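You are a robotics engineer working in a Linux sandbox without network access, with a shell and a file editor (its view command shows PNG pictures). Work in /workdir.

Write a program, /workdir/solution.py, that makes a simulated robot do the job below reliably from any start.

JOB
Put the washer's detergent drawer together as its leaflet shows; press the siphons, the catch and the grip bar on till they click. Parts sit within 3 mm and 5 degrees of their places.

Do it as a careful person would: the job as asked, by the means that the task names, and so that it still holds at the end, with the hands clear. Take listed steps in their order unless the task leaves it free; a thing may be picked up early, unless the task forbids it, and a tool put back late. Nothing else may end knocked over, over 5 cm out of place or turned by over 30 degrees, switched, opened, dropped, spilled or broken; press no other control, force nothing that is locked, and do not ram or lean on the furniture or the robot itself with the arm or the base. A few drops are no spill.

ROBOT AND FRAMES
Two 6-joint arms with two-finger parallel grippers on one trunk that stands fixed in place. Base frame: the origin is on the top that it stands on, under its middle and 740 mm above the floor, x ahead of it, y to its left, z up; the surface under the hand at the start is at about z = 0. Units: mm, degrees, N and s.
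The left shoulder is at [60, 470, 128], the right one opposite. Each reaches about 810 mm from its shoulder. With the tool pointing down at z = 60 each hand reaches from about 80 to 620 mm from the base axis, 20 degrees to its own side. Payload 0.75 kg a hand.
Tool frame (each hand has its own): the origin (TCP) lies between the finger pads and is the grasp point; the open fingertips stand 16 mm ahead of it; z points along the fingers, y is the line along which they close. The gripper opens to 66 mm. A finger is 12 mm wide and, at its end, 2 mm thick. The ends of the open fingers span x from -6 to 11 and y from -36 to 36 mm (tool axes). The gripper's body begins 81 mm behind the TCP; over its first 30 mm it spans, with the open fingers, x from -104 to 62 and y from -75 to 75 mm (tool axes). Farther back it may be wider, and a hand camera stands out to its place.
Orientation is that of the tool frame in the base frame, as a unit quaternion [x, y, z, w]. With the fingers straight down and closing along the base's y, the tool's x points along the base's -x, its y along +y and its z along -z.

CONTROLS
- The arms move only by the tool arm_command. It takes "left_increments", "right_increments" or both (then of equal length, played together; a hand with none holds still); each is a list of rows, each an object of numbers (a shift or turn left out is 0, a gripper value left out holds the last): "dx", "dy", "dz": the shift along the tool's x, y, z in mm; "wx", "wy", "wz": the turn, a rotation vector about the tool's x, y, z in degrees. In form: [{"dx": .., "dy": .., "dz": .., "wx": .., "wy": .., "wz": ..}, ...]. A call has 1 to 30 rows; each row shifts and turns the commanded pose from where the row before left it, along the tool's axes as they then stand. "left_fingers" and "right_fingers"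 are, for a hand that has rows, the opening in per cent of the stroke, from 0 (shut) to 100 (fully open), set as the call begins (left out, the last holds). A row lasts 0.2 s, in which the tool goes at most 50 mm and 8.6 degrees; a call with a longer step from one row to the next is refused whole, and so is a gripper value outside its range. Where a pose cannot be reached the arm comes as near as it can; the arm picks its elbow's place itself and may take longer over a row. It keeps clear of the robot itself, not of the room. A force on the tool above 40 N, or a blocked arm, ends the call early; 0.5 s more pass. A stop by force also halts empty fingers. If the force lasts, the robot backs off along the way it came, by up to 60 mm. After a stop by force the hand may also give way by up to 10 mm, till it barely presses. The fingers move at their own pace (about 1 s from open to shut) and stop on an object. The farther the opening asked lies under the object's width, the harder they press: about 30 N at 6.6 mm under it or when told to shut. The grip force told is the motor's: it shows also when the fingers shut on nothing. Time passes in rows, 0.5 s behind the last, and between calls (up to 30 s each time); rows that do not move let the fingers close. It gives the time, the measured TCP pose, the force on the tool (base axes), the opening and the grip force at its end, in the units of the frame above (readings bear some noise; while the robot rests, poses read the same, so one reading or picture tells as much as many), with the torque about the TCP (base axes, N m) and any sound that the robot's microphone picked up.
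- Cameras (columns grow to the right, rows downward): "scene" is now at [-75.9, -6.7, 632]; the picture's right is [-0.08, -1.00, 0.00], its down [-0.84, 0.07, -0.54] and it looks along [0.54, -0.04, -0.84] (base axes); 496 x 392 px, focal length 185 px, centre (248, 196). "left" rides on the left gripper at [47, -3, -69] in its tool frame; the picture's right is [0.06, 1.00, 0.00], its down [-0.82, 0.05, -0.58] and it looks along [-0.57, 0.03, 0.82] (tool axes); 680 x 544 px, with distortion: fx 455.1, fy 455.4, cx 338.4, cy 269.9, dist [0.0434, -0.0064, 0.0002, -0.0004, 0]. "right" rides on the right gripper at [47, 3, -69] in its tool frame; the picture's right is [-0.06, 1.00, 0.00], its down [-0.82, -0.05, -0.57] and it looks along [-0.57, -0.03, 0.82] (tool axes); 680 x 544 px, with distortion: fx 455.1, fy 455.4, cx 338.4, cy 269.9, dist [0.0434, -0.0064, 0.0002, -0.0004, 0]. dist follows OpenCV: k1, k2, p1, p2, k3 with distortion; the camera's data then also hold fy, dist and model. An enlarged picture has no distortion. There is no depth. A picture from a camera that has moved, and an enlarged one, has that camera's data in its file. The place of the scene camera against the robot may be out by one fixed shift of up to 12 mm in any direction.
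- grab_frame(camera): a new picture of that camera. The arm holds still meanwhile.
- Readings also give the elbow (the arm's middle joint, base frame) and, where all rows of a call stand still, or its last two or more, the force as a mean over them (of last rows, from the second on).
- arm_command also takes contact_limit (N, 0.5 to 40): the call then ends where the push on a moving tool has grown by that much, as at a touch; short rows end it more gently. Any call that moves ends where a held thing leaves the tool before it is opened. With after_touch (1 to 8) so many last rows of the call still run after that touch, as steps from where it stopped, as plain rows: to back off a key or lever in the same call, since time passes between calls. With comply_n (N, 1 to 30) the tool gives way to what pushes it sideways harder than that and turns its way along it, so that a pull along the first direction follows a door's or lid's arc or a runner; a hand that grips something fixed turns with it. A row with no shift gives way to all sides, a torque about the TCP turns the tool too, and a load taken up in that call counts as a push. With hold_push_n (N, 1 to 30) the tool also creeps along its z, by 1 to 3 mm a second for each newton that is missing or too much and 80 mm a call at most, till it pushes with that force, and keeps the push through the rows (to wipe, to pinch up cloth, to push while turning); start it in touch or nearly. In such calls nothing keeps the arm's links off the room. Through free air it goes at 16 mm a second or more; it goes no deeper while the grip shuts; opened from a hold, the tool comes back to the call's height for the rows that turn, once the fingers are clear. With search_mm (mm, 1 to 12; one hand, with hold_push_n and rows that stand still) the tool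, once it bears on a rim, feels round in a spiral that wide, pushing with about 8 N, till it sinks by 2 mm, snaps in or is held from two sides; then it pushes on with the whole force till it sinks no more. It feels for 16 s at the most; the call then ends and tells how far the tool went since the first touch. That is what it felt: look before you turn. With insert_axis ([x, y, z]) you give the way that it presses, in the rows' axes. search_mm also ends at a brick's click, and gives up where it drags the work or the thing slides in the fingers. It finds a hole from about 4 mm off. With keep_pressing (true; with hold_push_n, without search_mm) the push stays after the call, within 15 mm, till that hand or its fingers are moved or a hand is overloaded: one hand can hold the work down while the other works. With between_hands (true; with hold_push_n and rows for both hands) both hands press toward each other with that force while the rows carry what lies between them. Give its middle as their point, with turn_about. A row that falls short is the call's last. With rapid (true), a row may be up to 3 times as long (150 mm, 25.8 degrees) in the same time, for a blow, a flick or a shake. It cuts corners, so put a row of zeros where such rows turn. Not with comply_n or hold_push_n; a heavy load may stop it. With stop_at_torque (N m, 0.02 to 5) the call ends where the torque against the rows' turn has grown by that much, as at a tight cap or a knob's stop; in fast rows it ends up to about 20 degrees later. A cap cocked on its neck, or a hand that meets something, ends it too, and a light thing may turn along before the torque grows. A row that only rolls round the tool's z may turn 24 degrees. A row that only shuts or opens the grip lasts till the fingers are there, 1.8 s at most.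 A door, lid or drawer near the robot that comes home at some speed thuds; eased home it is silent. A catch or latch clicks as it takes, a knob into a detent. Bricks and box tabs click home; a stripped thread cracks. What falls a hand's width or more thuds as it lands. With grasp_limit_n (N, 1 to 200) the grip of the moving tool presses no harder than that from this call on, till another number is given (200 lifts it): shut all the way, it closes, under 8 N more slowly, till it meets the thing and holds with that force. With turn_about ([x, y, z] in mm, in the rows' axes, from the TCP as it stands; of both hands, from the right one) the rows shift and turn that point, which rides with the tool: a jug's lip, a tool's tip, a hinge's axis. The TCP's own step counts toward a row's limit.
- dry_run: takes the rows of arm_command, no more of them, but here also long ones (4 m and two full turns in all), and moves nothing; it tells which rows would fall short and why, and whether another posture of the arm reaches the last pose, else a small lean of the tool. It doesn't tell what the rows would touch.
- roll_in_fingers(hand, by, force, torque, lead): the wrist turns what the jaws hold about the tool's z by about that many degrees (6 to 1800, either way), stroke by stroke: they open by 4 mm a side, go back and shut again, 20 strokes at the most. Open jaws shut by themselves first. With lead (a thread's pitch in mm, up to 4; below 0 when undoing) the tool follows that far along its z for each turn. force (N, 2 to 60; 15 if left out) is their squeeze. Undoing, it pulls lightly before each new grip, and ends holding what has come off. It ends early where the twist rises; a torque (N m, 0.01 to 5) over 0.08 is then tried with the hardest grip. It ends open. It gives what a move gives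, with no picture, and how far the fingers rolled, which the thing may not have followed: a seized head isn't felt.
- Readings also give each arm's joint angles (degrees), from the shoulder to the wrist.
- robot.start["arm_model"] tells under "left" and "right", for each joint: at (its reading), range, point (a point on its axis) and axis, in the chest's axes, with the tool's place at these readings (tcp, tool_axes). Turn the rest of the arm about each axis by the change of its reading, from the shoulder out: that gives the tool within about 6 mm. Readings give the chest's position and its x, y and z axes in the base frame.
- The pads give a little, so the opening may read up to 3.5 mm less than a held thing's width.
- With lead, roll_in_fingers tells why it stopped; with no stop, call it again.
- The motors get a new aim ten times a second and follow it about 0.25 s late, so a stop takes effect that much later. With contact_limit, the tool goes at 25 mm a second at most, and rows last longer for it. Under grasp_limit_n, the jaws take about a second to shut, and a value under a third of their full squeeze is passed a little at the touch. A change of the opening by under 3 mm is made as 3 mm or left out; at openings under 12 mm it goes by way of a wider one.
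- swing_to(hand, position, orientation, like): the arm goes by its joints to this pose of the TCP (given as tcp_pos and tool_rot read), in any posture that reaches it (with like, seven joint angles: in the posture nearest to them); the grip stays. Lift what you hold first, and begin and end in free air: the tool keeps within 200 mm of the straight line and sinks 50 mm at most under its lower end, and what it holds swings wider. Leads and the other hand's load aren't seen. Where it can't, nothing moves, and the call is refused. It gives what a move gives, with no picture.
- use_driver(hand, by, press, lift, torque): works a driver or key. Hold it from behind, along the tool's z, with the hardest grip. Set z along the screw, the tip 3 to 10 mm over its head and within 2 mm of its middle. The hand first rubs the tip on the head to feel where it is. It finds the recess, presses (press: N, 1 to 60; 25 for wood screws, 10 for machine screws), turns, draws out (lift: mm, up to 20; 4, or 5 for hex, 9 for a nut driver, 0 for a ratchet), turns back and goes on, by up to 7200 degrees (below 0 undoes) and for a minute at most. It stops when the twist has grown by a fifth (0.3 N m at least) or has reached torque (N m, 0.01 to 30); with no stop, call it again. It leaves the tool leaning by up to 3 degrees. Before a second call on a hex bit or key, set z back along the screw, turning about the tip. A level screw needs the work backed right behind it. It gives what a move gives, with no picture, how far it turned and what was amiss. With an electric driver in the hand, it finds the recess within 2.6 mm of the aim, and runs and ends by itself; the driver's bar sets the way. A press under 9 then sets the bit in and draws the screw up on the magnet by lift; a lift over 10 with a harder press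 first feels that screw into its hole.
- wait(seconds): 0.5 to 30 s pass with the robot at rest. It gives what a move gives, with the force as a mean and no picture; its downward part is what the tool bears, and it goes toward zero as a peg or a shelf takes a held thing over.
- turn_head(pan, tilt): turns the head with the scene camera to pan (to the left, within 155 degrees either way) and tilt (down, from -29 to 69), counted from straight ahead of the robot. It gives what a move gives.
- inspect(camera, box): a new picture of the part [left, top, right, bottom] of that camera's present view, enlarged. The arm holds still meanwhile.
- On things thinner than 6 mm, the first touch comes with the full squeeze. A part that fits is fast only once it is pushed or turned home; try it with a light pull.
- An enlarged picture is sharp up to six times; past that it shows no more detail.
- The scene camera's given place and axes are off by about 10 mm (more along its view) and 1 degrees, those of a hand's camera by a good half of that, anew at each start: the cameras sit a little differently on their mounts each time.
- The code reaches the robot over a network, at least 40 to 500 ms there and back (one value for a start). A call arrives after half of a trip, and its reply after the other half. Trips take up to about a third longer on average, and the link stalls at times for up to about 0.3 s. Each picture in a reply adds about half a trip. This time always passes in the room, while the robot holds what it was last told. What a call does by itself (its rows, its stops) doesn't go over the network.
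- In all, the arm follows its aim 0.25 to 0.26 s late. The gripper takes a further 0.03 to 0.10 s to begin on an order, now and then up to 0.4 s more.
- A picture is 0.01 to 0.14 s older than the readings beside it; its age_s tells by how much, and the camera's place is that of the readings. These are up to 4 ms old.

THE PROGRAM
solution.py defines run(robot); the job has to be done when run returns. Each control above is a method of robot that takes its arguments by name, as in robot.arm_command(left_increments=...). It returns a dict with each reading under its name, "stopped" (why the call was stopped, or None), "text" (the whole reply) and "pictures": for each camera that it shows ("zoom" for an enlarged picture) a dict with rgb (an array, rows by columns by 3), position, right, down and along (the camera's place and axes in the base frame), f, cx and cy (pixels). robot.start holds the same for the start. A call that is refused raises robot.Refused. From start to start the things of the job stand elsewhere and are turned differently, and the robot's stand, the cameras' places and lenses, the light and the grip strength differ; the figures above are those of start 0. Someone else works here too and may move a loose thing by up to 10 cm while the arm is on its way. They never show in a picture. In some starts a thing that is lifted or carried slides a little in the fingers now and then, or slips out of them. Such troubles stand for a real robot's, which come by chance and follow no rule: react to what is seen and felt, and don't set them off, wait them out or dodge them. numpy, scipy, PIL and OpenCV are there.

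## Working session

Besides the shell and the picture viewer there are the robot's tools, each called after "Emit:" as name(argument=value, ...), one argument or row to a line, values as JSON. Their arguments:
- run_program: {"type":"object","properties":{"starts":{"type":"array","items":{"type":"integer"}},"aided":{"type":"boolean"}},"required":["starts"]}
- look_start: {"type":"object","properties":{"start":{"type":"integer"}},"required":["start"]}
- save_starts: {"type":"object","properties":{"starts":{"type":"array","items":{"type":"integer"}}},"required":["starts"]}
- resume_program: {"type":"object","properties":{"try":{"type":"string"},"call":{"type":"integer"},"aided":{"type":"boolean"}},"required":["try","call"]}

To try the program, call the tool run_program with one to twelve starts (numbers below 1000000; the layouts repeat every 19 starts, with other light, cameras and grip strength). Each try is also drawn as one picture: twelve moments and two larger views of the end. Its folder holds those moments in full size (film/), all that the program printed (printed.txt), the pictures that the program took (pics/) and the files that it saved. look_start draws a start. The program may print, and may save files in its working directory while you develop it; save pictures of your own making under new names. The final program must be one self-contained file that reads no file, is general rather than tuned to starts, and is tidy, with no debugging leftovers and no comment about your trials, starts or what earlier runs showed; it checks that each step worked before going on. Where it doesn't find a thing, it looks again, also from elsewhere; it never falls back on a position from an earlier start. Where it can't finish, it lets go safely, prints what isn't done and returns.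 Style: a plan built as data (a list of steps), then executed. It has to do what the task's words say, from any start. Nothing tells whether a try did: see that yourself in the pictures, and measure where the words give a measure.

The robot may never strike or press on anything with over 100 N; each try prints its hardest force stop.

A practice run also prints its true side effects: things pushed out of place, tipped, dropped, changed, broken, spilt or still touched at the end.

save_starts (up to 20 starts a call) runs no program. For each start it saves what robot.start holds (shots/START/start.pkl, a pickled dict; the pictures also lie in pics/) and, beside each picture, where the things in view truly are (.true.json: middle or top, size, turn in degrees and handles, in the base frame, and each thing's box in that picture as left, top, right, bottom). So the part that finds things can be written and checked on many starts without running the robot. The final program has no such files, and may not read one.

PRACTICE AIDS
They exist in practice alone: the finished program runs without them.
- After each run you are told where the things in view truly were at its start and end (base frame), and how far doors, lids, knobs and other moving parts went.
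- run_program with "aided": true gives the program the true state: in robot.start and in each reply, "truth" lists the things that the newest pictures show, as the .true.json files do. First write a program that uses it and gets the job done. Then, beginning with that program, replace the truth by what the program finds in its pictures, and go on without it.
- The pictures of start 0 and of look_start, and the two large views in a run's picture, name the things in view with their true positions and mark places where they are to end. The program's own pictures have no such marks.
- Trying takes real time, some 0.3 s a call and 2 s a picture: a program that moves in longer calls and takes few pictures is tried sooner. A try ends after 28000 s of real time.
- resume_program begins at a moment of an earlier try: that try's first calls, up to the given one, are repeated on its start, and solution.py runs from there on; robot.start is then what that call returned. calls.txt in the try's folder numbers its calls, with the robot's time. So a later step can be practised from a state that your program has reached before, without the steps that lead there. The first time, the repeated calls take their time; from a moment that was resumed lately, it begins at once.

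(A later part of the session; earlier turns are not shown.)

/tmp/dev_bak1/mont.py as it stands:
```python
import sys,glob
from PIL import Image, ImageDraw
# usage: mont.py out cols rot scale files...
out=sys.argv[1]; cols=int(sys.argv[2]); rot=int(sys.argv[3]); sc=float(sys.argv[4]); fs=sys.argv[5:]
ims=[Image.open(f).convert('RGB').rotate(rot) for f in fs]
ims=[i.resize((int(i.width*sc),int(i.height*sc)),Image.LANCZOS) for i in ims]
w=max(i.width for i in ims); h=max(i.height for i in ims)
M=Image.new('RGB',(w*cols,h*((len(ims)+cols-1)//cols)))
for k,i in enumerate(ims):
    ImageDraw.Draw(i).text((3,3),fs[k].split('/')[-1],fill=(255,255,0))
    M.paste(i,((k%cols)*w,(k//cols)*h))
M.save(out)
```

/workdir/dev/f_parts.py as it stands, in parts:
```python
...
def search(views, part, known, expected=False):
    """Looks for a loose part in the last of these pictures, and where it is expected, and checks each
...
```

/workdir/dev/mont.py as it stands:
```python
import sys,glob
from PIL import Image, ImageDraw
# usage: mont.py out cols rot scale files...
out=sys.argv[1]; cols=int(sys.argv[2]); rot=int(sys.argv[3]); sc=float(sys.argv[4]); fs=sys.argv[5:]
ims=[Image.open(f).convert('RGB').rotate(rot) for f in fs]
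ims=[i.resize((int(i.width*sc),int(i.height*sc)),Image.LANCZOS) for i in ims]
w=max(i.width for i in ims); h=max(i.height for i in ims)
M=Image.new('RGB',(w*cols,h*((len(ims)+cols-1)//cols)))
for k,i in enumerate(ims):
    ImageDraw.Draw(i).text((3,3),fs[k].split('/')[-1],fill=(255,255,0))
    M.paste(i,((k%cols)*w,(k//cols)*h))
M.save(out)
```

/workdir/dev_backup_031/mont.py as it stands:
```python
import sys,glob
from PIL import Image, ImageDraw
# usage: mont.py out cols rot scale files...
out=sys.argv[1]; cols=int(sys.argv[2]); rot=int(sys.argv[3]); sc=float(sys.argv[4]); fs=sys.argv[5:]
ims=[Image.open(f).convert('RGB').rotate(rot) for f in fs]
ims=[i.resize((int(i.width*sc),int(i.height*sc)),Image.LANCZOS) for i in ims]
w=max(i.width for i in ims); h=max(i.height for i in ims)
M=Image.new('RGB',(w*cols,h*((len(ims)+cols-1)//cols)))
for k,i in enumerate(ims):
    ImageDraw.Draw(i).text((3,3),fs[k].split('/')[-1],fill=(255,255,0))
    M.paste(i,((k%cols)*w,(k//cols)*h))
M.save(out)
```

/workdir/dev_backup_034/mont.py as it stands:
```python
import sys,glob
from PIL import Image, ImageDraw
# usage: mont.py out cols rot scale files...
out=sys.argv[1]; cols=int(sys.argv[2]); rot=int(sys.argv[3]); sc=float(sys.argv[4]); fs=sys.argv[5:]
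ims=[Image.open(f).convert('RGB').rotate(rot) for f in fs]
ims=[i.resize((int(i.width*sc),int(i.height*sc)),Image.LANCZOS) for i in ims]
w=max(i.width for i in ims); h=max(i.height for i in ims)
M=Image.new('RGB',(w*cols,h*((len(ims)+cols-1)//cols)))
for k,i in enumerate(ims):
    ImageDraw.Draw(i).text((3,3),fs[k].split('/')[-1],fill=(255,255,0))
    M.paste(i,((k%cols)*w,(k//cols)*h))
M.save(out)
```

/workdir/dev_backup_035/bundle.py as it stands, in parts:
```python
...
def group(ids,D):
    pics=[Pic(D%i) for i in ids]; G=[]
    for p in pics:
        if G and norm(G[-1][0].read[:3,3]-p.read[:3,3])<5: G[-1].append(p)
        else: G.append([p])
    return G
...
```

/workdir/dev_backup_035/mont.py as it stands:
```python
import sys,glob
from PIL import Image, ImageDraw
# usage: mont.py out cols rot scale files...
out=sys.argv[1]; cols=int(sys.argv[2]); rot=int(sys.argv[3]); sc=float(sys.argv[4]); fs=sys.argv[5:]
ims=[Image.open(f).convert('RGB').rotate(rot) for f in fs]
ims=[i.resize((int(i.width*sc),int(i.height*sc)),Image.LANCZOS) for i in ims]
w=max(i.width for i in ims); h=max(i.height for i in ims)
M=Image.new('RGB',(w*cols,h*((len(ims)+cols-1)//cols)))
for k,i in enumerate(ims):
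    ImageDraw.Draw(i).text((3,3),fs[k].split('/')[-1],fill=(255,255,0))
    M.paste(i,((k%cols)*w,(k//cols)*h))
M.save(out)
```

View /workdir/runs/036_start67/film.png

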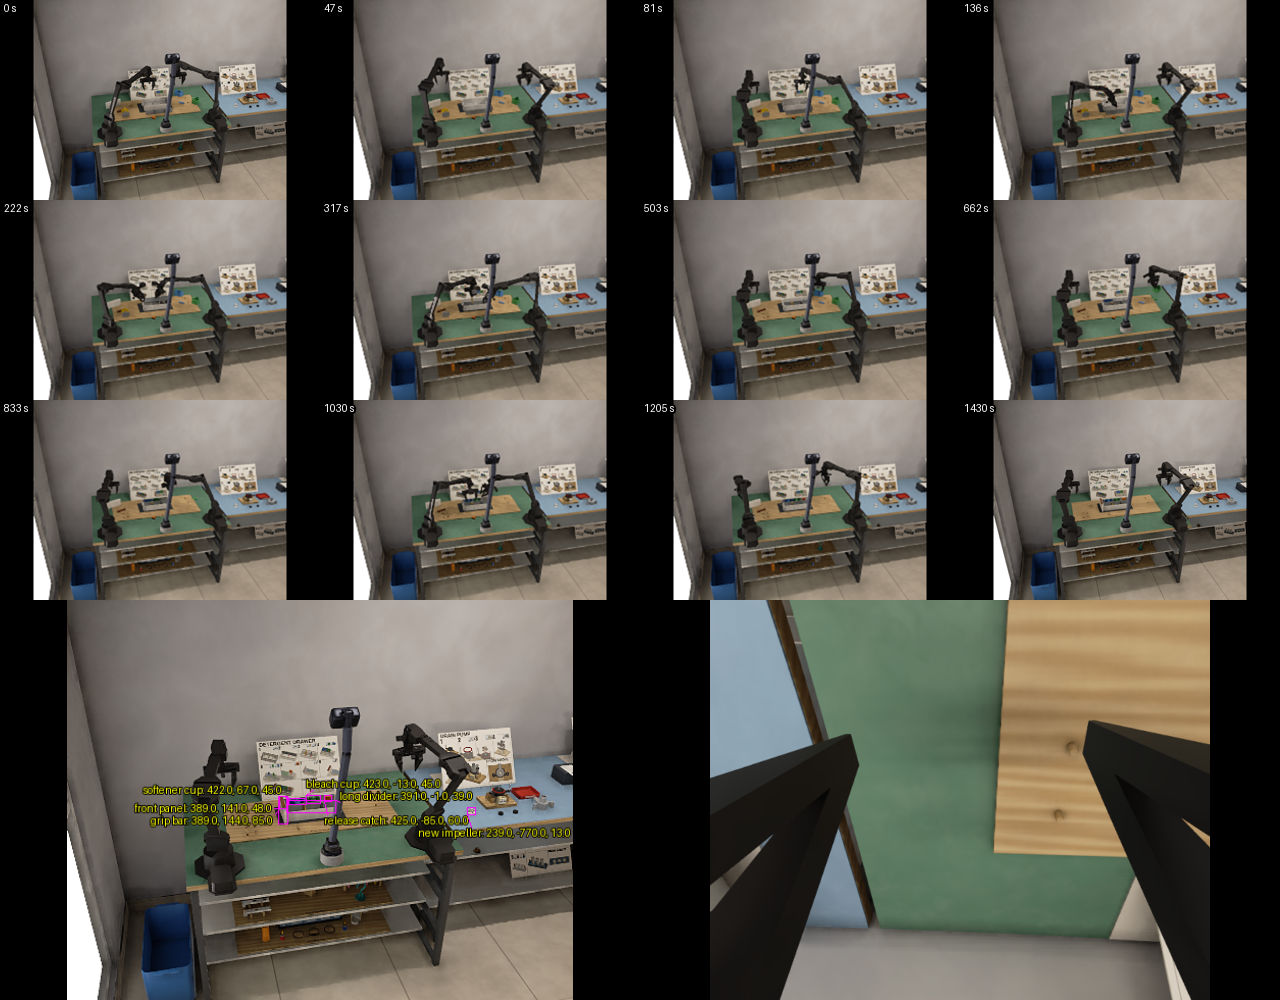

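```bash
cd /workdir && cat dev/lg.sh; ls pics | head -30; dev/lg.sh 036_start61 "STEP long" 230 | head -90
```

```text
#!/bin/bash
# usage: lg.sh run_dir [from-pattern]
awk -v p="${2:-.}" '$0~p{f=1} f' /workdir/runs/$1/dev.txt | grep -v "_fix\|_track\|^ *File\|^  *~\|^    \|_check $\|sight score\|_scan\|lifted\|CHECKP" | cut -c1-${3:-150}
[43 118s] STEP long divider
[45 123s] v027_locate score=0.76 moved=[0.06 -0.56 -0.45 -0.11 -0.38 -0.02] at=[-137.6 0.00 33.0]
[47 130s] v029_locate score=0.77 moved=[-0.34 1.11 0.03 0.03 0.05 0.01] at=[-137.5 -0.56 32.5]
[47 130s] plan part=long divider hand=left final=True leans=(30.08 30.00) width=3 joints=[47.0 34.6 76.2 28.1 50.9 -55.1]
[50 139s] v031_pregrasp score=0.90 all=0.84 colour=0.89 n=196 moved=[0.14 -1.02 0.20 -0.07 -0.15 -0.05] arm=[-0.06 -0.33 -0.13]
[57 154s] gripped gap=2.00 width=3 miss=[0.40 0.81 -0.16 0.29 0.57 0.04] after=[-1.34 0.40 -0.20 0.20 0.15 0.06]
[64 168s] tracked moved=[0.28 2.79 -0.96 0.43 -0.30 0.29]
[64 168s]   at miss=[-1.27 -2.33 -60.7 -0.37 -2.35 -63.4] pressed=9.67 force=0.70
[68 173s] tracked moved=[0.47 0.12 -0.06 0.07 -0.63 0.39]
[68 173s]   at miss=[0.75 -0.44 -53.2 0.34 -0.42 -53.6] pressed=5.05 force=1.70
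[71 181s] tracked moved=[0.28 -0.11 0.22 -0.06 -0.30 0.30]
[71 181s]   at miss=[-1.66 -0.61 -51.7 -1.16 -0.63 -50.3] pressed=5.88 force=1.00
[74 188s] tracked moved=[0.50 0.01 -0.10 -0.01 -0.75 0.35]
[74 188s]   at miss=[0.67 -0.09 -48.6 -0.38 -0.05 -48.2] pressed=6.96 force=0.40
[77 196s] tracked moved=[0.34 -0.07 0.30 -0.06 -0.39 0.22]
[77 196s]   at miss=[-0.23 -0.09 -46.7 0.91 -0.13 -46.4] pressed=8.45 force=2.90
[80 204s] tracked moved=[0.10 -0.86 0.46 -0.66 -0.27 0.43]
[80 204s]   at miss=[-0.51 2.77 -47.8 0.26 2.79 -43.1] pressed=10.44 force=1.00
[83 211s] tracked moved=[-0.04 -0.71 0.09 -2.16 0.13 -0.32]
[83 211s]   at miss=[5.0 0.36 -43.5 -0.09 0.66 -37.6] pressed=6.87 force=-1.40
[86 219s] tracked moved=[0.02 -0.06 -0.19 -0.78 0.15 -0.91]
[86 219s]   at miss=[6.2 -0.83 -37.7 0.17 -0.56 -38.7] pressed=5.90 force=-0.70
[89 226s] tracked moved=[1.48 -3.14 -1.38 0.78 -1.53 0.27]
[89 226s]   at miss=[1.32 1.46 -1.77 0.83 1.48 -4.50] pressed=9.59 force=1.90
[92 230s] tracked moved=[0.55 -1.09 3.99 -0.39 -0.36 0.22]
[92 230s]   at miss=[4.39 4.01 -4.78 2.05 4.07 -3.61] pressed=11.82 force=1.90
[95 234s] tracked moved=[1.00 1.38 0.80 1.11 -1.37 0.22]
[95 234s]   at miss=[2.86 2.91 -1.79 1.48 2.95 -4.61] pressed=15.71 force=10.10
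[98 237s] tracked moved=[0.95 -0.36 0.11 0.15 -1.91 0.16]
[98 237s]   at miss=[3.85 3.76 -2.56 0.15 3.84 -3.49] pressed=19.94 force=14.20
[98 237s] SETBACK why=the long divider doesn't go down to its seat
[105 249s] tracked moved=[-0.13 4.00 -2.87 -0.14 -0.15 0.24]
[105 249s]   at miss=[1.40 -2.73 -64.5 0.87 -2.72 -62.7] pressed=8.94 force=-2.20
[109 254s] tracked moved=[0.42 0.81 -0.67 -0.14 -0.72 0.33]
[109 254s]   at miss=[0.44 -1.64 -52.6 -0.23 -1.64 -51.6] pressed=11.49 force=3.20
[112 262s] tracked moved=[0.45 0.09 0.12 0.08 -0.73 0.32]
[112 262s]   at miss=[0.34 0.82 -47.4 1.72 0.82 -47.5] pressed=9.87 force=0.10
[115 270s] tracked moved=[0.10 -0.60 0.38 -0.24 -0.29 0.50]
[115 270s]   at miss=[-2.42 1.24 -47.8 -2.01 1.26 -45.1] pressed=12.15 force=2.80
[118 278s] tracked moved=[0.10 -0.33 -0.05 -2.15 -0.06 0.10]
[118 278s]   at miss=[2.62 0.09 -44.1 0.24 0.23 -36.0] pressed=6.79 force=-1.00
[121 285s] tracked moved=[-0.05 -0.21 0.13 -0.27 0.17 -0.64]
[121 285s]   at miss=[5.1 0.55 -43.2 -0.06 0.61 -43.7] pressed=10.07 force=0.90
[124 293s] tracked moved=[0.18 0.24 -0.18 -0.21 -0.28 0.18]
[124 293s]   at miss=[-0.89 -0.40 -41.1 0.70 -0.39 -41.6] pressed=9.40 force=-1.60
[127 301s] tracked moved=[0.16 0.28 -0.26 0.01 -0.19 0.18]
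[127 301s]   at miss=[-0.94 -0.18 -38.1 0.09 -0.17 -36.7] pressed=9.20 force=2.50
[130 307s] tracked moved=[0.52 0.66 -1.64 0.43 -0.53 0.24]
[130 307s]   at miss=[-0.69 -0.90 -0.70 -0.18 -0.90 -0.96] pressed=13.50 force=3.20
[137 319s] v074_check score=0.88 loose=-0.06 off=[0.21 0.07 -0.17 0.06 -0.35 -0.02]
[137 319s] STEP liquid flap
[139 326s] v077_locate score=0.75 moved=[0.36 -0.03 0.45 0.14 -0.34 0.21] at=[-70.0 310.0 40.0]
[141 333s] v079_locate score=0.68 moved=[-0.45 0.09 -0.27 -0.13 0.33 -0.07] at=[-69.6 310.0 40.4]
[141 333s] plan part=liquid flap hand=left final=True leans=(19.99 20.01) width=3 joints=[60.7 31.5 76.0 -18.1 66.0 -107.7]
[144 342s] v081_pregrasp score=0.87 all=0.86 colour=0.88 n=75 moved=[0.05 -0.03 -0.35 0.01 0.07 -0.10] arm=[-1.03 0.74 -0.20]
[148 352s] gripped gap=2.20 width=3 miss=[0.22 -0.17 -0.58 0.26 -0.02 0.25] after=[0.35 0.03 -0.32 0.26 -0.02 0.25]
[157 380s] tracked moved=[-0.46 0.03 1.36 -0.21 -0.26 0.05]
[157 380s]   at miss=[0.11 -0.81 -63.9 0.07 -0.36 -64.0] pressed=3.30 force=2.80
[161 386s] tracked moved=[-0.17 0.01 0.08 -0.29 -0.04 0.01]
[161 386s]   at miss=[0.95 0.56 -50.3 0.95 0.53 -50.1] pressed=8.52 force=2.20
[164 393s] tracked moved=[-0.09 0.01 0.13 -0.27 -0.10 0.01]
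[164 393s]   at miss=[-0.18 -1.38 -42.7 -0.18 -1.39 -42.5] pressed=4.33 force=0.50
[167 401s] tracked moved=[-0.11 0.03 0.22 -0.26 -0.10 -0.01]
[167 401s]   at miss=[-0.31 -0.26 -39.9 -0.33 -0.00 -40.0] pressed=5.56 force=0.20
[170 407s] tracked moved=[-0.02 0.13 -0.13 0.14 0.15 -0.15]
[170 407s]   at miss=[0.32 0.34 -2.94 0.31 0.46 -2.92] pressed=9.44 force=3.80
[173 411s] tracked moved=[-0.31 0.13 0.56 -0.01 0.08 -0.16]
[173 411s]   at miss=[0.66 0.39 -0.12 0.66 0.48 0.14] pressed=9.86 force=11.20
[180 423s] v094_check score=0.89 loose=-0.06 off=[-0.66 -0.61 0.05 0.06 0.12 -0.29]
[180 423s] STEP short divider
[183 430s] v097_locate score=0.80 moved=[-0.65 0.33 -1.03 0.02 -0.29 -0.00] at=[-130.0 310.0 40.0]
[185 437s] v099_locate score=0.82 moved=[1.12 0.30 1.18 0.09 0.83 0.06] at=[-130.7 310.3 39.0]
[185 437s] plan part=short divider hand=left final=True leans=(39.89 40.01) width=3 joints=[70.5 47.6 53.8 -39.1 71.8 -93.7]
[190 454s] v101_pregrasp score=0.71 all=0.81 colour=0.88 n=161 moved=[-0.66 -0.70 -0.07 -0.09 -0.22 0.10] arm=[-0.62 1.00 0.34]
[194 464s] gripped gap=2.20 width=3 miss=[0.20 -0.49 0.27 -0.11 -0.20 0.10] after=[0.52 -0.31 1.27 -0.07 0.20 0.20]
[204 497s] tracked moved=[-0.55 0.05 0.43 -0.14 0.29 -0.19]
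[204 497s]   at miss=[-1.43 -0.79 -63.3 -1.49 -0.08 -62.9] pressed=0.02 force=1.30
[208 502s] tracked moved=[-0.08 0.07 -0.12 -0.15 -0.03 -0.15]
[208 502s]   at miss=[-0.59 0.57 -51.7 -0.59 0.57 -51.6] pressed=8.55 force=3.20
[211 510s] tracked moved=[-0.10 0.21 0.06 -0.08 -0.21 0.17]
[211 510s]   at miss=[0.10 0.07 -45.8 0.15 -0.52 -45.9] pressed=5.96 force=1.60
[214 518s] tracked moved=[0.25 -0.02 0.26 -0.23 -0.01 0.06]
[214 518s]   at miss=[0.15 -0.82 -35.3 0.15 -0.83 -35.1] pressed=-1.22 force=-0.60
[217 524s] tracked moved=[-0.37 0.23 0.06 0.14 0.76 -0.30]
[217 524s]   at miss=[0.06 0.18 -10.3 0.01 0.84 -9.3] pressed=9.97 force=4.40
[220 528s] tracked moved=[0.11 0.13 -0.08 -0.36 -0.99 -0.45]
[220 528s]   at miss=[-1.37 0.47 0.54 -1.40 0.90 -0.42] pressed=10.54 force=5.50
[227 540s] v114_check score=0.85 loose=-0.06 off=[-0.04 -0.44 -0.19 -0.05 -0.04 -0.35]
[227 540s] STEP softener cup
[229 545s] v117_locate score=0.88 moved=[0.40 -1.27 -2.80 0.40 0.45 0.04] at=[170.0 -272.5 38.1]
```

```bash
cd /workdir && grep -n "SETBACK" -B8 -A8 runs/036_start66/dev.txt | cut -c1-240; grep -n "SETBACK" -B8 -A14 runs/036_start67/dev.txt | cut -c1-240
```

```text
257-[252 575s] STEP bleach cup
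258-[255 582s] v126_fix score=0.81 off=[0.40 0.37 0.16 -0.01 0.18 0.04]
259-[255 582s] v127_locate score=0.85 moved=[0.28 -0.49 0.17 -0.13 0.98 -0.07] at=[-18.9 -217.3 39.1]
260-[257 588s] v128_fix score=0.88 off=[-1.01 0.63 -2.61 -0.36 0.11 0.03]
261-[257 588s] v129_locate score=0.86 moved=[-0.89 -0.54 -1.63 -0.28 -0.23 -0.01] at=[-18.7 -217.8 39.3]
262-[257 588s] plan part=bleach cup hand=right final=True leans=(29.84 29.99) width=3 joints=[59.5 35.5 73.2 -33.7 60.2 -111.1]
263-[261 603s] v130_fix score=0.88 off=[2.93 1.19 -0.90 -0.10 0.67 -0.01]
264-[261 603s] v131_pregrasp score=0.45 all=0.69 colour=0.60 n=382 moved=[1.85 0.90 1.20 0.05 0.04 0.09] arm=[-0.23 -1.13 0.68]
265:[261 603s] SETBACK why=the bleach cup isn't where it was
266-[263 607s] v132_fix score=0.83 off=[1.47 0.42 0.06 0.02 0.13 -0.13]
267-[263 607s] v133_locate score=0.83 moved=[1.91 0.60 1.22 0.32 0.33 -0.28] at=[-19.6 -218.4 37.6]
268-[265 614s] v134_fix score=0.85 off=[-1.62 0.48 -0.88 -0.09 -0.04 0.13]
269-[265 614s] v135_locate score=0.84 moved=[-2.03 -0.31 -0.47 -0.15 -0.29 0.23] at=[-17.6 -217.8 38.9]
270-[265 614s] plan part=bleach cup hand=right final=True leans=(30.13 29.99) width=3 joints=[59.4 36.4 71.2 -34.6 61.2 68.8]
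271-[267 621s] v136_fix score=0.78 off=[-1.17 -0.07 0.31 0.13 -0.03 0.11]
272-[267 621s] v137_pregrasp score=0.87 all=0.83 colour=0.98 n=258 moved=[-0.23 0.28 1.08 0.14 0.12 0.05] arm=[0.40 -0.04 -0.21]
273-[271 631s] gripped gap=2.20 width=3 miss=[-0.33 -0.58 0.19 0.28 0.06 0.39] after=[-1.52 0.58 0.39 -0.00 -0.19 0.23]
31-[45 116s] v027_locate score=0.72 moved=[0.06 0.65 -0.68 -0.04 0.13 -0.02] at=[-137.6 0.00 33.0]
32-[47 121s] v028_fix score=0.89 off=[-0.35 -0.07 0.22 -0.06 -0.00 0.01]
33-[47 121s] v029_locate score=0.83 moved=[-0.64 0.15 0.47 0.10 -0.19 0.05] at=[-137.5 0.65 32.3]
34-[47 121s] plan part=long divider hand=left final=True leans=(29.94 30.00) width=3 joints=[48.7 34.1 77.4 25.2 47.8 -54.7]
35-[50 133s] v030_fix score=0.80 off=[-0.36 0.07 0.32 0.03 0.20 -0.04]
36-[50 133s] v031_pregrasp score=0.81 all=0.84 colour=0.90 n=215 moved=[0.39 -0.72 0.32 -0.07 -0.46 -0.16] arm=[1.08 -0.23 -0.13]
37-[55 143s] gripped gap=2.00 width=3 miss=[0.17 -0.66 0.57 0.35 0.43 0.06] after=[-0.97 -0.34 0.42 0.36 0.25 0.14]
38-[56 145s] STOPPED stopped in row 9 (left hand): the held thing left the tool; the commanded pose is now the measured one
39:[57 146s] SETBACK why=the long divider has slipped out of the fingers
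40-[62 156s] v032_fix score=0.70 off=[1.51 -0.59 0.60 -0.04 0.18 0.18]
41-[62 156s] v033_locate score=0.52 moved=[6.4 51.0 -39.1 6.6 3.11 179.0] at=[-137.0 -0.10 72.6]
42-[65 164s] v034_fix score=0.79 off=[-0.30 -0.27 -0.43 0.05 -0.01 -0.06]
43-[65 164s] v035_locate score=0.51 moved=[2.61 13.3 -41.1 -12.2 -10.6 -172.8] at=[-137.0 -0.10 72.6]
44-[69 173s] v036_fix score=0.69 off=[1.51 -0.22 2.49 -0.08 0.41 0.11]
45-[69 173s] v037_locate score=0.60 moved=[1.01 7.8 -38.7 2.04 1.37 1.50] at=[-137.0 -0.10 72.6]
46-[71 177s] v038_fix score=0.86 off=[0.45 -0.36 -0.81 0.01 0.14 0.02]
47-[71 177s] v039_locate score=0.68 moved=[-0.04 -3.24 0.55 -2.47 3.73 -1.22] at=[-136.0 7.7 33.9]
48-[71 177s] plan part=long divider hand=right final=True leans=(30.25 30.00) width=3 joints=[47.0 33.6 78.3 29.8 47.6 -55.3]
49-[74 188s] v040_fix score=0.83 off=[-0.46 -0.27 -0.15 -0.02 0.01 -0.02]
50-[74 188s] v041_pregrasp score=0.87 all=0.84 colour=0.88 n=210 moved=[-0.69 -4.93 -0.94 0.04 -0.29 -0.17] arm=[0.44 0.25 0.48]
51-[80 199s] gripped gap=2.00 width=3 miss=[-0.56 0.63 0.49 -0.37 -0.30 0.14] after=[-0.59 0.14 0.24 -0.37 -0.30 0.14]
52-[81 202s] CHECKPOINT held_long_divider_81 call 81 cpu 37
53-[87 212s] sight score=(0.74 0.76)
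--
561-[586 1310s] STEP grip bar
562-[588 1314s] v266_fix score=0.90 off=[0.32 -0.19 0.01 0.01 0.02 0.00]
563-[588 1314s] v267_locate score=0.67 moved=[1.88 -0.09 -1.70 -1.82 1.11 -1.12] at=[-18.2 339.2 16.6]
564-[591 1323s] v268_fix score=0.91 off=[0.16 -0.05 -0.26 0.03 -0.02 0.04]
565-[591 1323s] v269_locate score=0.66 moved=[-1.81 0.28 0.05 0.97 0.19 1.03] at=[-16.3 339.1 14.9]
566-[591 1323s] plan part=grip bar hand=left final=True leans=(9.86 9.82) width=16 joints=[48.7 19.4 88.9 -10.3 65.0 53.3]
567-[596 1340s] v270_fix score=0.78 off=[0.50 -0.45 0.47 0.08 -0.02 -0.17]
568-[596 1340s] v271_pregrasp score=0.39 all=0.61 colour=0.34 n=93 moved=[-1.97 -1.15 0.92 0.21 -0.45 -0.07] arm=[0.07 0.34 -0.07]
569:[596 1340s] SETBACK why=the grip bar isn't where it was
570-[599 1344s] v272_fix score=0.80 off=[1.07 -0.17 -0.01 -0.00 0.25 -0.11]
571-[599 1344s] v273_locate score=0.77 moved=[20.9 -53.1 0.62 2.69 -2.76 179.5] at=[-18.1 339.4 15.0]
572-[602 1352s] v274_fix score=0.81 off=[0.13 -0.25 0.07 0.06 -0.00 0.06]
573-[602 1352s] v275_locate score=0.72 moved=[-2.45 3.51 0.32 -0.40 -4.15 -0.27] at=[2.80 286.2 15.6]
574-[602 1352s] plan part=grip bar hand=left final=True leans=(10.59 9.82) width=16 joints=[48.7 19.4 88.9 -10.3 65.0 53.3]
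575-[605 1358s] v276_fix score=0.81 off=[0.53 0.66 -0.64 -0.54 0.21 -0.09]
576-[605 1358s] v277_pregrasp score=0.89 all=0.88 colour=0.93 n=94 moved=[0.86 0.26 0.42 -0.10 0.04 0.04] arm=[0.37 0.27 0.31]
577-[609 1367s] gripped gap=15.20 width=16 miss=[-0.21 0.38 -0.36 -0.19 0.04 -0.03] after=[-0.78 -0.82 0.55 0.09 -0.15 -0.06]
578-[610 1369s] CHECKPOINT held_grip_bar_610 call 610 cpu 133
579-[616 1382s] sight score=(0.68 0.81)
580-[616 1382s] tracked moved=[-2.91 0.15 2.27 -0.59 -0.42 0.58]
581-[616 1382s] v278_track score=0.72
582-[616 1382s] v279_track score=0.72
583-[616 1382s]   at miss=[1.52 -1.08 -24.4 1.27 0.28 -24.6] pressed=7.37 force=3.50
```

```bash
cd /workdir && grep -h "_pregrasp" runs/036_start61/dev.txt runs/036_start57/dev.txt | cut -c1-100; python3 dev/mont.py /tmp/m.png 2 0 1 runs/036_start66/v131_pregrasp.jpg runs/036_start67/v271_pregrasp.jpg runs/036_start66/v137_pregrasp.jpg $(ls runs/036_start61/*pregrasp.jpg | sed -n 5p)
```

```text
[50 139s] v031_pregrasp score=0.90 all=0.84 colour=0.89 n=196 moved=[0.14 -1.02 0.20 -0.07 -0.15 -0.
[144 342s] v081_pregrasp score=0.87 all=0.86 colour=0.88 n=75 moved=[0.05 -0.03 -0.35 0.01 0.07 -0.1
[190 454s] v101_pregrasp score=0.71 all=0.81 colour=0.88 n=161 moved=[-0.66 -0.70 -0.07 -0.09 -0.22 
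[237 570s] v121_pregrasp score=0.91 all=0.90 colour=1.00 n=310 moved=[1.16 -0.14 -1.58 -0.08 0.27 -0
[297 706s] v148_pregrasp score=0.46 all=0.75 colour=0.61 n=319 moved=[0.27 -0.08 0.55 -0.00 0.05 0.0
[354 842s] v174_pregrasp score=0.79 all=0.85 colour=0.93 n=114 moved=[-0.13 -0.12 -0.01 -0.36 -0.12 
[399 948s] v190_pregrasp score=0.77 all=0.84 colour=0.94 n=126 moved=[-0.27 -0.43 0.13 0.09 0.03 -0.
[446 1073s] v204_pregrasp score=0.76 all=0.83 colour=0.94 n=132 moved=[-0.34 0.66 -0.42 0.09 0.24 0.
[473 1139s] v210_pregrasp score=0.70 all=0.78 colour=0.94 n=80 moved=[-1.24 0.31 -0.02 0.06 -0.31 -0
[522 1262s] v228_pregrasp score=0.65 all=0.72 colour=0.91 n=201 moved=[0.50 0.70 -0.79 0.29 0.12 0.0
[571 1370s] v252_pregrasp score=0.89 all=0.78 colour=0.92 n=92 moved=[-0.10 0.59 0.25 -0.10 0.27 -0.
[49 126s] v031_pregrasp score=0.84 all=0.89 colour=0.93 n=192 moved=[0.18 0.15 -0.12 -0.05 -0.47 -0.
[91 211s] v051_pregrasp score=0.82 all=0.89 colour=0.82 n=125 moved=[0.02 -0.19 -0.33 -0.02 0.00 -0.
[142 325s] v073_pregrasp score=0.73 all=0.83 colour=0.88 n=157 moved=[-0.20 -0.18 -0.04 -0.06 -0.06 
[189 432s] v093_pregrasp score=0.86 all=0.84 colour=0.85 n=374 moved=[0.02 -0.19 0.16 -0.02 -0.04 -0
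[240 536s] v117_pregrasp score=0.53 all=0.73 colour=0.60 n=348 moved=[0.99 -0.35 0.05 0.05 -0.11 0.0
[296 661s] v143_pregrasp score=0.86 all=0.85 colour=0.91 n=135 moved=[-0.04 0.27 0.73 0.20 0.12 -0.0
[339 749s] v157_pregrasp score=0.74 all=0.79 colour=0.94 n=103 moved=[-0.69 1.33 -1.26 -0.02 -0.00 -
[385 855s] v173_pregrasp score=0.77 all=0.79 colour=0.82 n=75 moved=[2.32 -0.70 -5.1 -4.25 -7.9 0.51
[430 951s] v187_pregrasp score=0.87 all=0.89 colour=0.93 n=196 moved=[0.17 0.06 -0.56 0.16 0.07 -0.1
[475 1046s] v205_pregrasp score=0.76 all=0.85 colour=0.94 n=88 moved=[1.77 -0.30 -2.35 -0.32 0.15 0.
```

View /tmp/m.png

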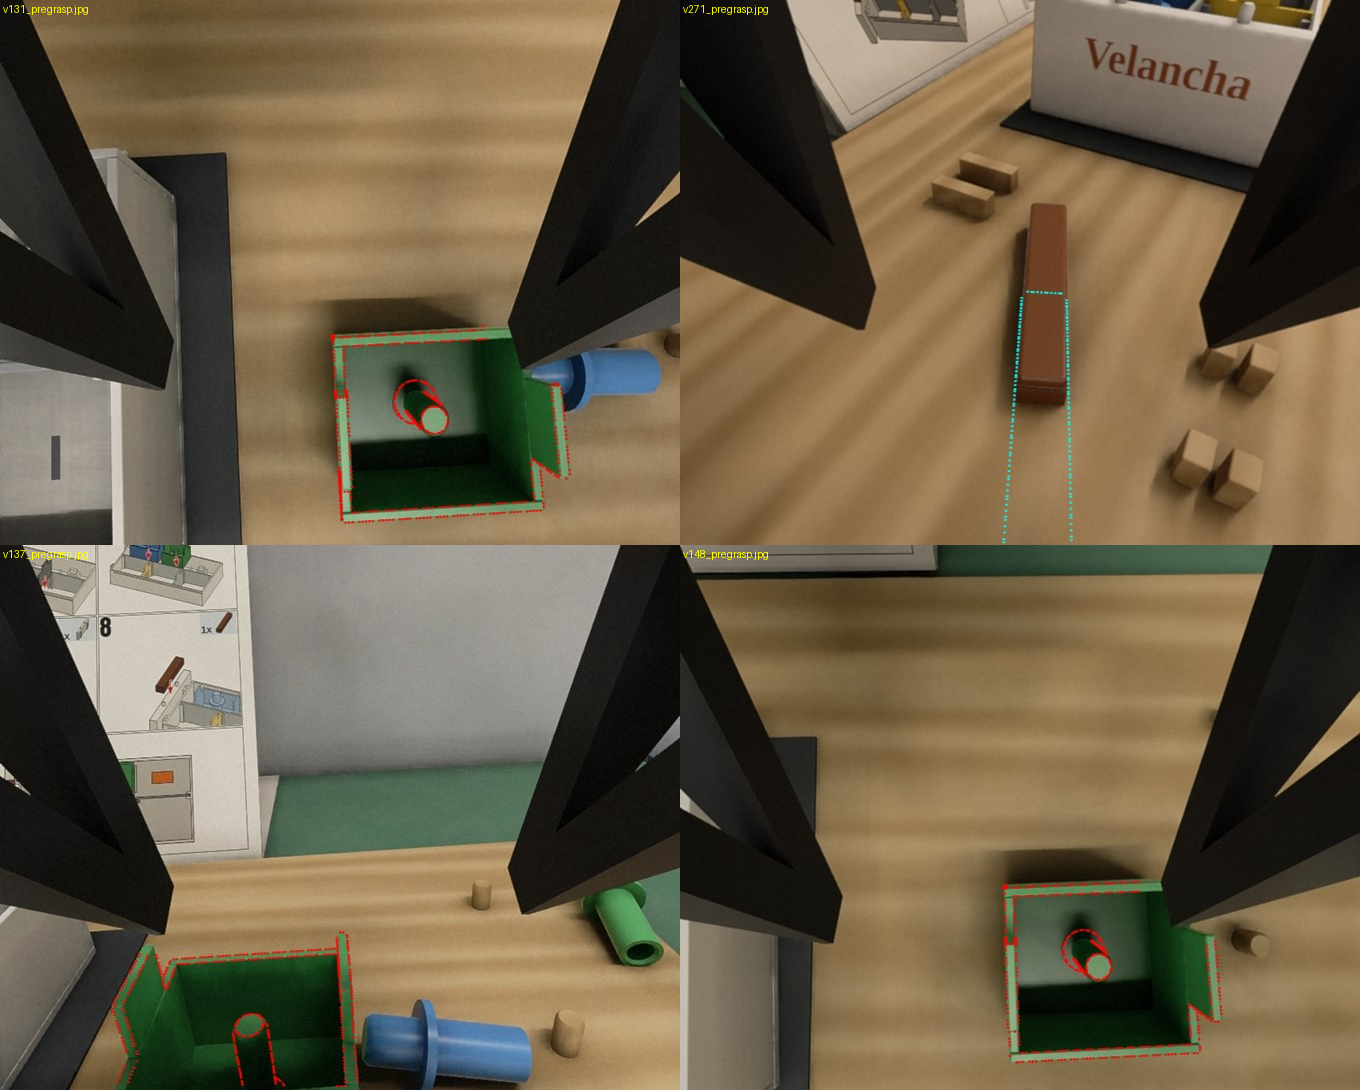

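```bash
cd /workdir && sed -n '/^\[86 /,/^\[105 /p' runs/036_start61/dev.txt | cut -c1-170; sed -n '/^\[237 /,/^\[262 /p' runs/036_start61/dev.txt | cut -c1-170
```

```text
[86 219s] sight score=(0.76 0.81)
[86 219s] tracked moved=[0.02 -0.06 -0.19 -0.78 0.15 -0.91]
[86 219s] v046_track score=0.80
[86 219s] v047_track score=0.80
[86 219s]   at miss=[6.2 -0.83 -37.7 0.17 -0.56 -38.7] pressed=5.90 force=-0.70
[89 226s] sight score=(0.37 0.63)
[89 226s] tracked moved=[1.48 -3.14 -1.38 0.78 -1.53 0.27]
[89 226s] v048_track score=0.65
[89 226s] v049_track score=0.65
[89 226s]   at miss=[1.32 1.46 -1.77 0.83 1.48 -4.50] pressed=9.59 force=1.90
[92 230s] sight score=(0.37 0.62)
[92 230s] tracked moved=[0.55 -1.09 3.99 -0.39 -0.36 0.22]
[92 230s] v050_track score=0.65
[92 230s] v051_track score=0.65
[92 230s]   at miss=[4.39 4.01 -4.78 2.05 4.07 -3.61] pressed=11.82 force=1.90
[95 234s] sight score=(0.37 0.63)
[95 234s] tracked moved=[1.00 1.38 0.80 1.11 -1.37 0.22]
[95 234s] v052_track score=0.68
[95 234s] v053_track score=0.68
[95 234s]   at miss=[2.86 2.91 -1.79 1.48 2.95 -4.61] pressed=15.71 force=10.10
[98 237s] sight score=(0.38 0.64)
[98 237s] tracked moved=[0.95 -0.36 0.11 0.15 -1.91 0.16]
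[98 237s] v054_track score=0.70
[98 237s] v055_track score=0.70
[98 237s]   at miss=[3.85 3.76 -2.56 0.15 3.84 -3.49] pressed=19.94 force=14.20
[98 237s] SETBACK why=the long divider doesn't go down to its seat
[100 243s] CHECKPOINT held_long_divider_100 call 100 cpu 34
[105 249s] sight score=(0.84 0.80)
[237 570s] v120_fix score=0.73 off=[0.80 0.83 -0.18 0.06 -0.07 0.13]
[237 570s] v121_pregrasp score=0.91 all=0.90 colour=1.00 n=310 moved=[1.16 -0.14 -1.58 -0.08 0.27 -0.15] arm=[-1.40 -0.47 0.22]
[242 582s] gripped gap=2.20 width=3 miss=[1.46 -0.06 0.20 -0.11 -0.05 -0.02] after=[0.96 0.57 0.70 -0.02 -0.18 -0.04]
[243 585s] CHECKPOINT held_softener_cup_243 call 243 cpu 55
[249 600s] sight score=(0.00 0.69)
[249 600s] v122_badsight 
[249 600s] v123_badsight 
[249 600s] SETBACK why=the drawer body isn't where it was
[252 609s] v124_body score=0.80 shift=[1.54 -0.81 -2.28]
[252 609s] CHECKPOINT held_softener_cup_252 call 252 cpu 56
[258 621s] sight score=(0.80 0.69)
[258 621s] tracked moved=[-2.23 0.23 0.63 -0.18 0.12 0.39]
[258 621s] v125_track score=0.77
[258 621s] v126_track score=0.77
[258 621s]   at miss=[3.93 -0.40 -61.9 3.66 -0.23 -62.1] pressed=-5.46 force=-1.50
[262 627s] sight score=(0.88 0.72)
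```

```bash
cd /workdir && python3 dev/mont.py /tmp/m.png 3 0 0.8 runs/036_start61/v04[6789]_track.jpg runs/036_start61/v12[23]_badsight.jpg
```

```text
(no output)
```

View /tmp/m.png

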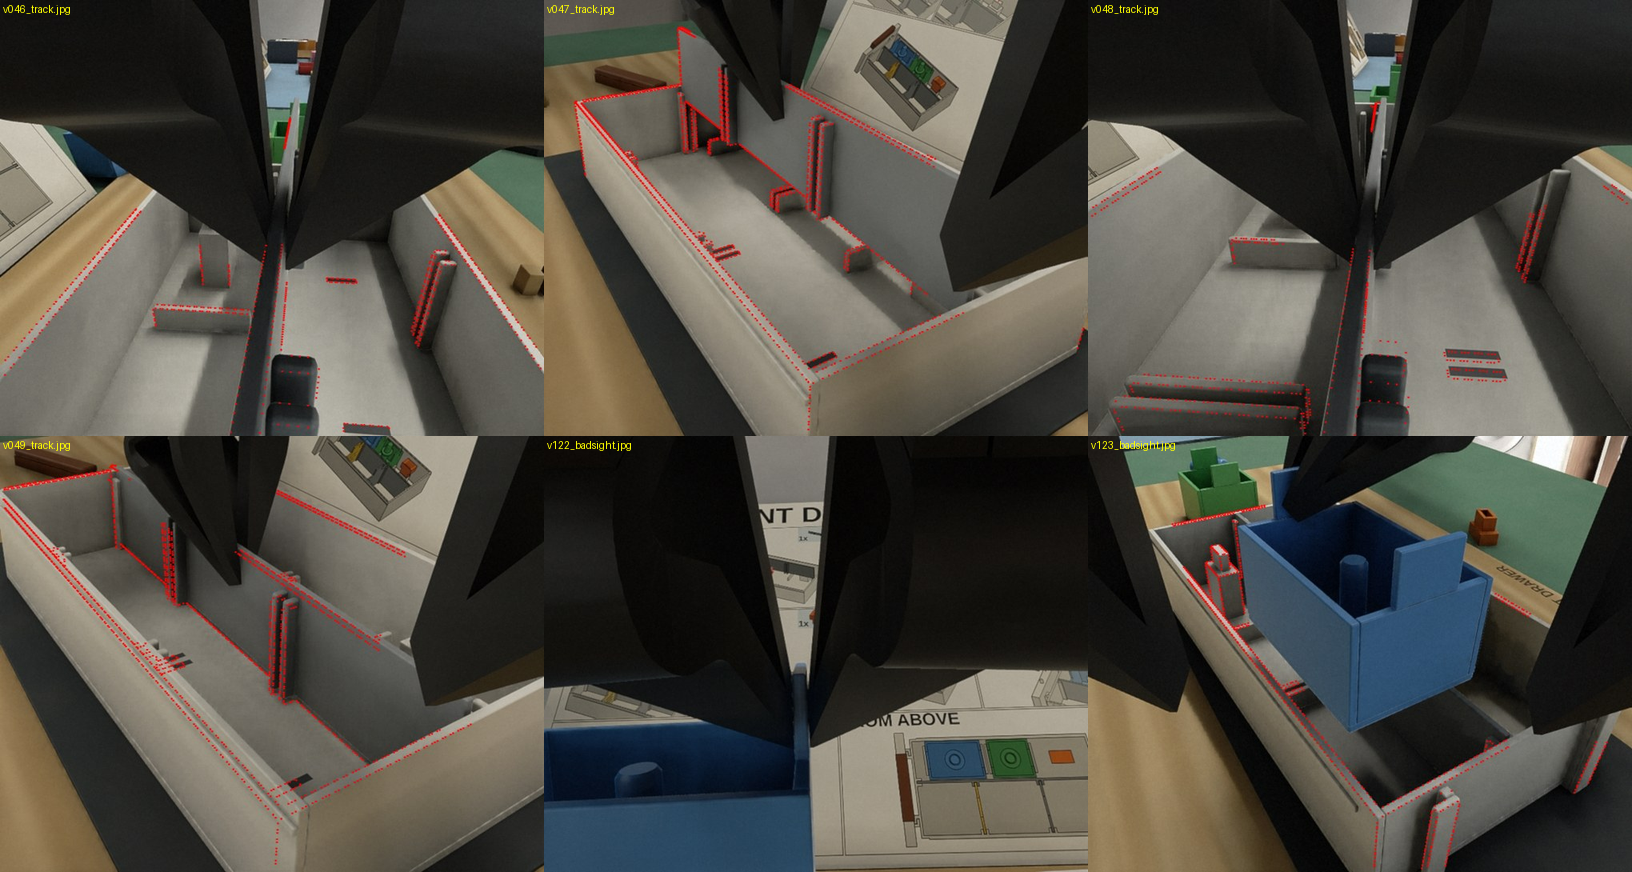

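```bash
cd /workdir && cat > /tmp/lat.py <<'E'
import glob,re,sys,collections,numpy as np
lips={'long divider':44,'liquid flap':44,'short divider':44,'softener cup':12,'bleach cup':12,'softener siphon':30,'bleach siphon':30,'release catch':12,'front panel':50,'grip bar':8}
D=collections.defaultdict(list)
for d in sorted(glob.glob('/workdir/runs/%s*'%sys.argv[1])):
    cur=None
    for l in open(d+'/dev.txt'):
        if 'STEP' in l: cur=l.split('STEP ')[1].strip()
        if '  at miss' in l:
            v=np.array([float(x) for x in re.search(r'miss=\[(.*?)\]',l).group(1).split()]).reshape(2,3)
            if (-v[:,2]).max()<lips[cur]-2.5: D[cur].append((np.abs(v[:,:2]).max(),d[-2:],l.split()[0]))
for k,v in D.items(): print(k,len(v),'med %.1f'%np.median([x[0] for x in v]),sorted(v)[::-1][:7])
E
python3 /tmp/lat.py 036; grep -h "sight score" runs/036*/dev.txt | sed 's/.*(//; s/)//' | python3 -c "
import sys,numpy as np
a=np.loadtxt(sys.stdin); print(len(a)); 
for i in (0,1): print(np.percentile(a[:,i],[0,0.5,1,2,5,10,25,50,90]))"; sed -n 22,45p dev/c_vision.py >/dev/null; grep -n "def tint" -A22 dev/c_vision.py
```

```text
long divider 40 med 0.7 [(np.float64(6.2), '61', '[86'), (np.float64(4.39), '61', '[92'), (np.float64(3.85), '61', '[98'), (np.float64(2.95), '61', '[95'), (np.float64(1.48), '61', '[89'), (np.float64(1.2), '64', '[82'), (np.float64(1.12), '66', '[73')]
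liquid flap 35 med 0.7 [(np.float64(2.59), '57', '[125'), (np.float64(1.78), '62', '[135'), (np.float64(1.69), '62', '[138'), (np.float64(1.57), '60', '[124'), (np.float64(1.54), '64', '[129'), (np.float64(1.48), '60', '[121'), (np.float64(1.4), '58', '[129')]
short divider 36 med 0.8 [(np.float64(1.44), '62', '[196'), (np.float64(1.4), '61', '[220'), (np.float64(1.3), '66', '[169'), (np.float64(1.18), '64', '[170'), (np.float64(1.18), '57', '[167'), (np.float64(1.04), '57', '[173'), (np.float64(0.99), '59', '[205')]
softener cup 30 med 0.8 [(np.float64(2.15), '68', '[225'), (np.float64(1.89), '59', '[269'), (np.float64(1.47), '58', '[232'), (np.float64(1.35), '64', '[224'), (np.float64(1.32), '62', '[271'), (np.float64(1.22), '63', '[221'), (np.float64(1.21), '64', '[221')]
bleach cup 34 med 0.9 [(np.float64(1.61), '64', '[270'), (np.float64(1.25), '67', '[344'), (np.float64(1.25), '63', '[287'), (np.float64(1.12), '62', '[323'), (np.float64(1.08), '66', '[319'), (np.float64(1.04), '60', '[289'), (np.float64(1.04), '57', '[278')]
softener siphon 12 med 0.5 [(np.float64(1.45), '58', '[325'), (np.float64(0.64), '61', '[377'), (np.float64(0.62), '63', '[330'), (np.float64(0.61), '68', '[325'), (np.float64(0.57), '60', '[362'), (np.float64(0.54), '66', '[358'), (np.float64(0.5), '65', '[335')]
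bleach siphon 12 med 0.4 [(np.float64(0.76), '64', '[385'), (np.float64(0.6), '58', '[398'), (np.float64(0.51), '66', '[405'), (np.float64(0.5), '63', '[376'), (np.float64(0.5), '62', '[439'), (np.float64(0.48), '60', '[404'), (np.float64(0.39), '68', '[372')]
release catch 12 med 0.6 [(np.float64(1.82), '64', '[459'), (np.float64(1.8), '59', '[525'), (np.float64(1.7), '66', '[453'), (np.float64(0.87), '63', '[448'), (np.float64(0.81), '65', '[452'), (np.float64(0.72), '57', '[408'), (np.float64(0.4), '68', '[418')]
front panel 33 med 0.5 [(np.float64(0.75), '59', '[583'), (np.float64(0.74), '62', '[552'), (np.float64(0.7), '62', '[555'), (np.float64(0.63), '59', '[577'), (np.float64(0.62), '58', '[523'), (np.float64(0.61), '60', '[513'), (np.float64(0.58), '62', '[549')]
grip bar 12 med 0.7 [(np.float64(1.04), '63', '[537'), (np.float64(0.97), '60', '[553'), (np.float64(0.82), '64', '[550'), (np.float64(0.81), '65', '[556'), (np.float64(0.73), '67', '[626'), (np.float64(0.69), '57', '[509'), (np.float64(0.66), '59', '[648')]
944
[0.   0.37 0.38 0.46 0.58 0.63 0.69 0.76 0.87]
[0.54    0.59715 0.62    0.6386  0.66    0.69    0.74    0.78    0.84   ]
79:    def tint(self, colour):
80-        """How much each pixel looks like that colour, from 0 to 1."""
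81-        if colour not in self.cache:
82-            hue, saturation, value = cv2.split(cv2.cvtColor(self.smooth, cv2.COLOR_RGB2HSV))
83-            if colour in HUES:
84-                middle, spread_, least = HUES[colour]
85-                away = np.abs((hue - middle + 180) % 360 - 180)
86-                like = ramp(away, spread_ + 3, spread_ - 3) * ramp(saturation, least - 0.06, least + 0.06)
87-                like *= ramp(value, 6, 14)
88-            else:
89-                dark, light, bluish = GREYS[colour]
90-                woody = (0.12 * ramp(value, 170, 120) + 0.2 * ramp(value, 100, 35)) * ramp(hue, 100, 70)
91-                glow = woody + bluish * ramp(np.abs(hue - 208), 40, 20)
92-                like = ramp(saturation - glow, 0.18, 0.11) * ramp(value, dark, light)
93-            self.cache[colour] = like.astype(np.float32)
94-        return self.cache[colour]
95-
96-    @cached_property
97-    def contrast(self):
98-        """How sharply the brightness changes at each pixel, from 0 to 1."""
99-        level = np.log(self.smooth.mean(2) + 20)
100-        across, down = (cv2.Sobel(level, cv2.CV_32F, *order, scale=1 / 8) for order in ((1, 0), (0, 1)))
101-        return ramp(np.hypot(across, down), 0.025, 0.07)
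```

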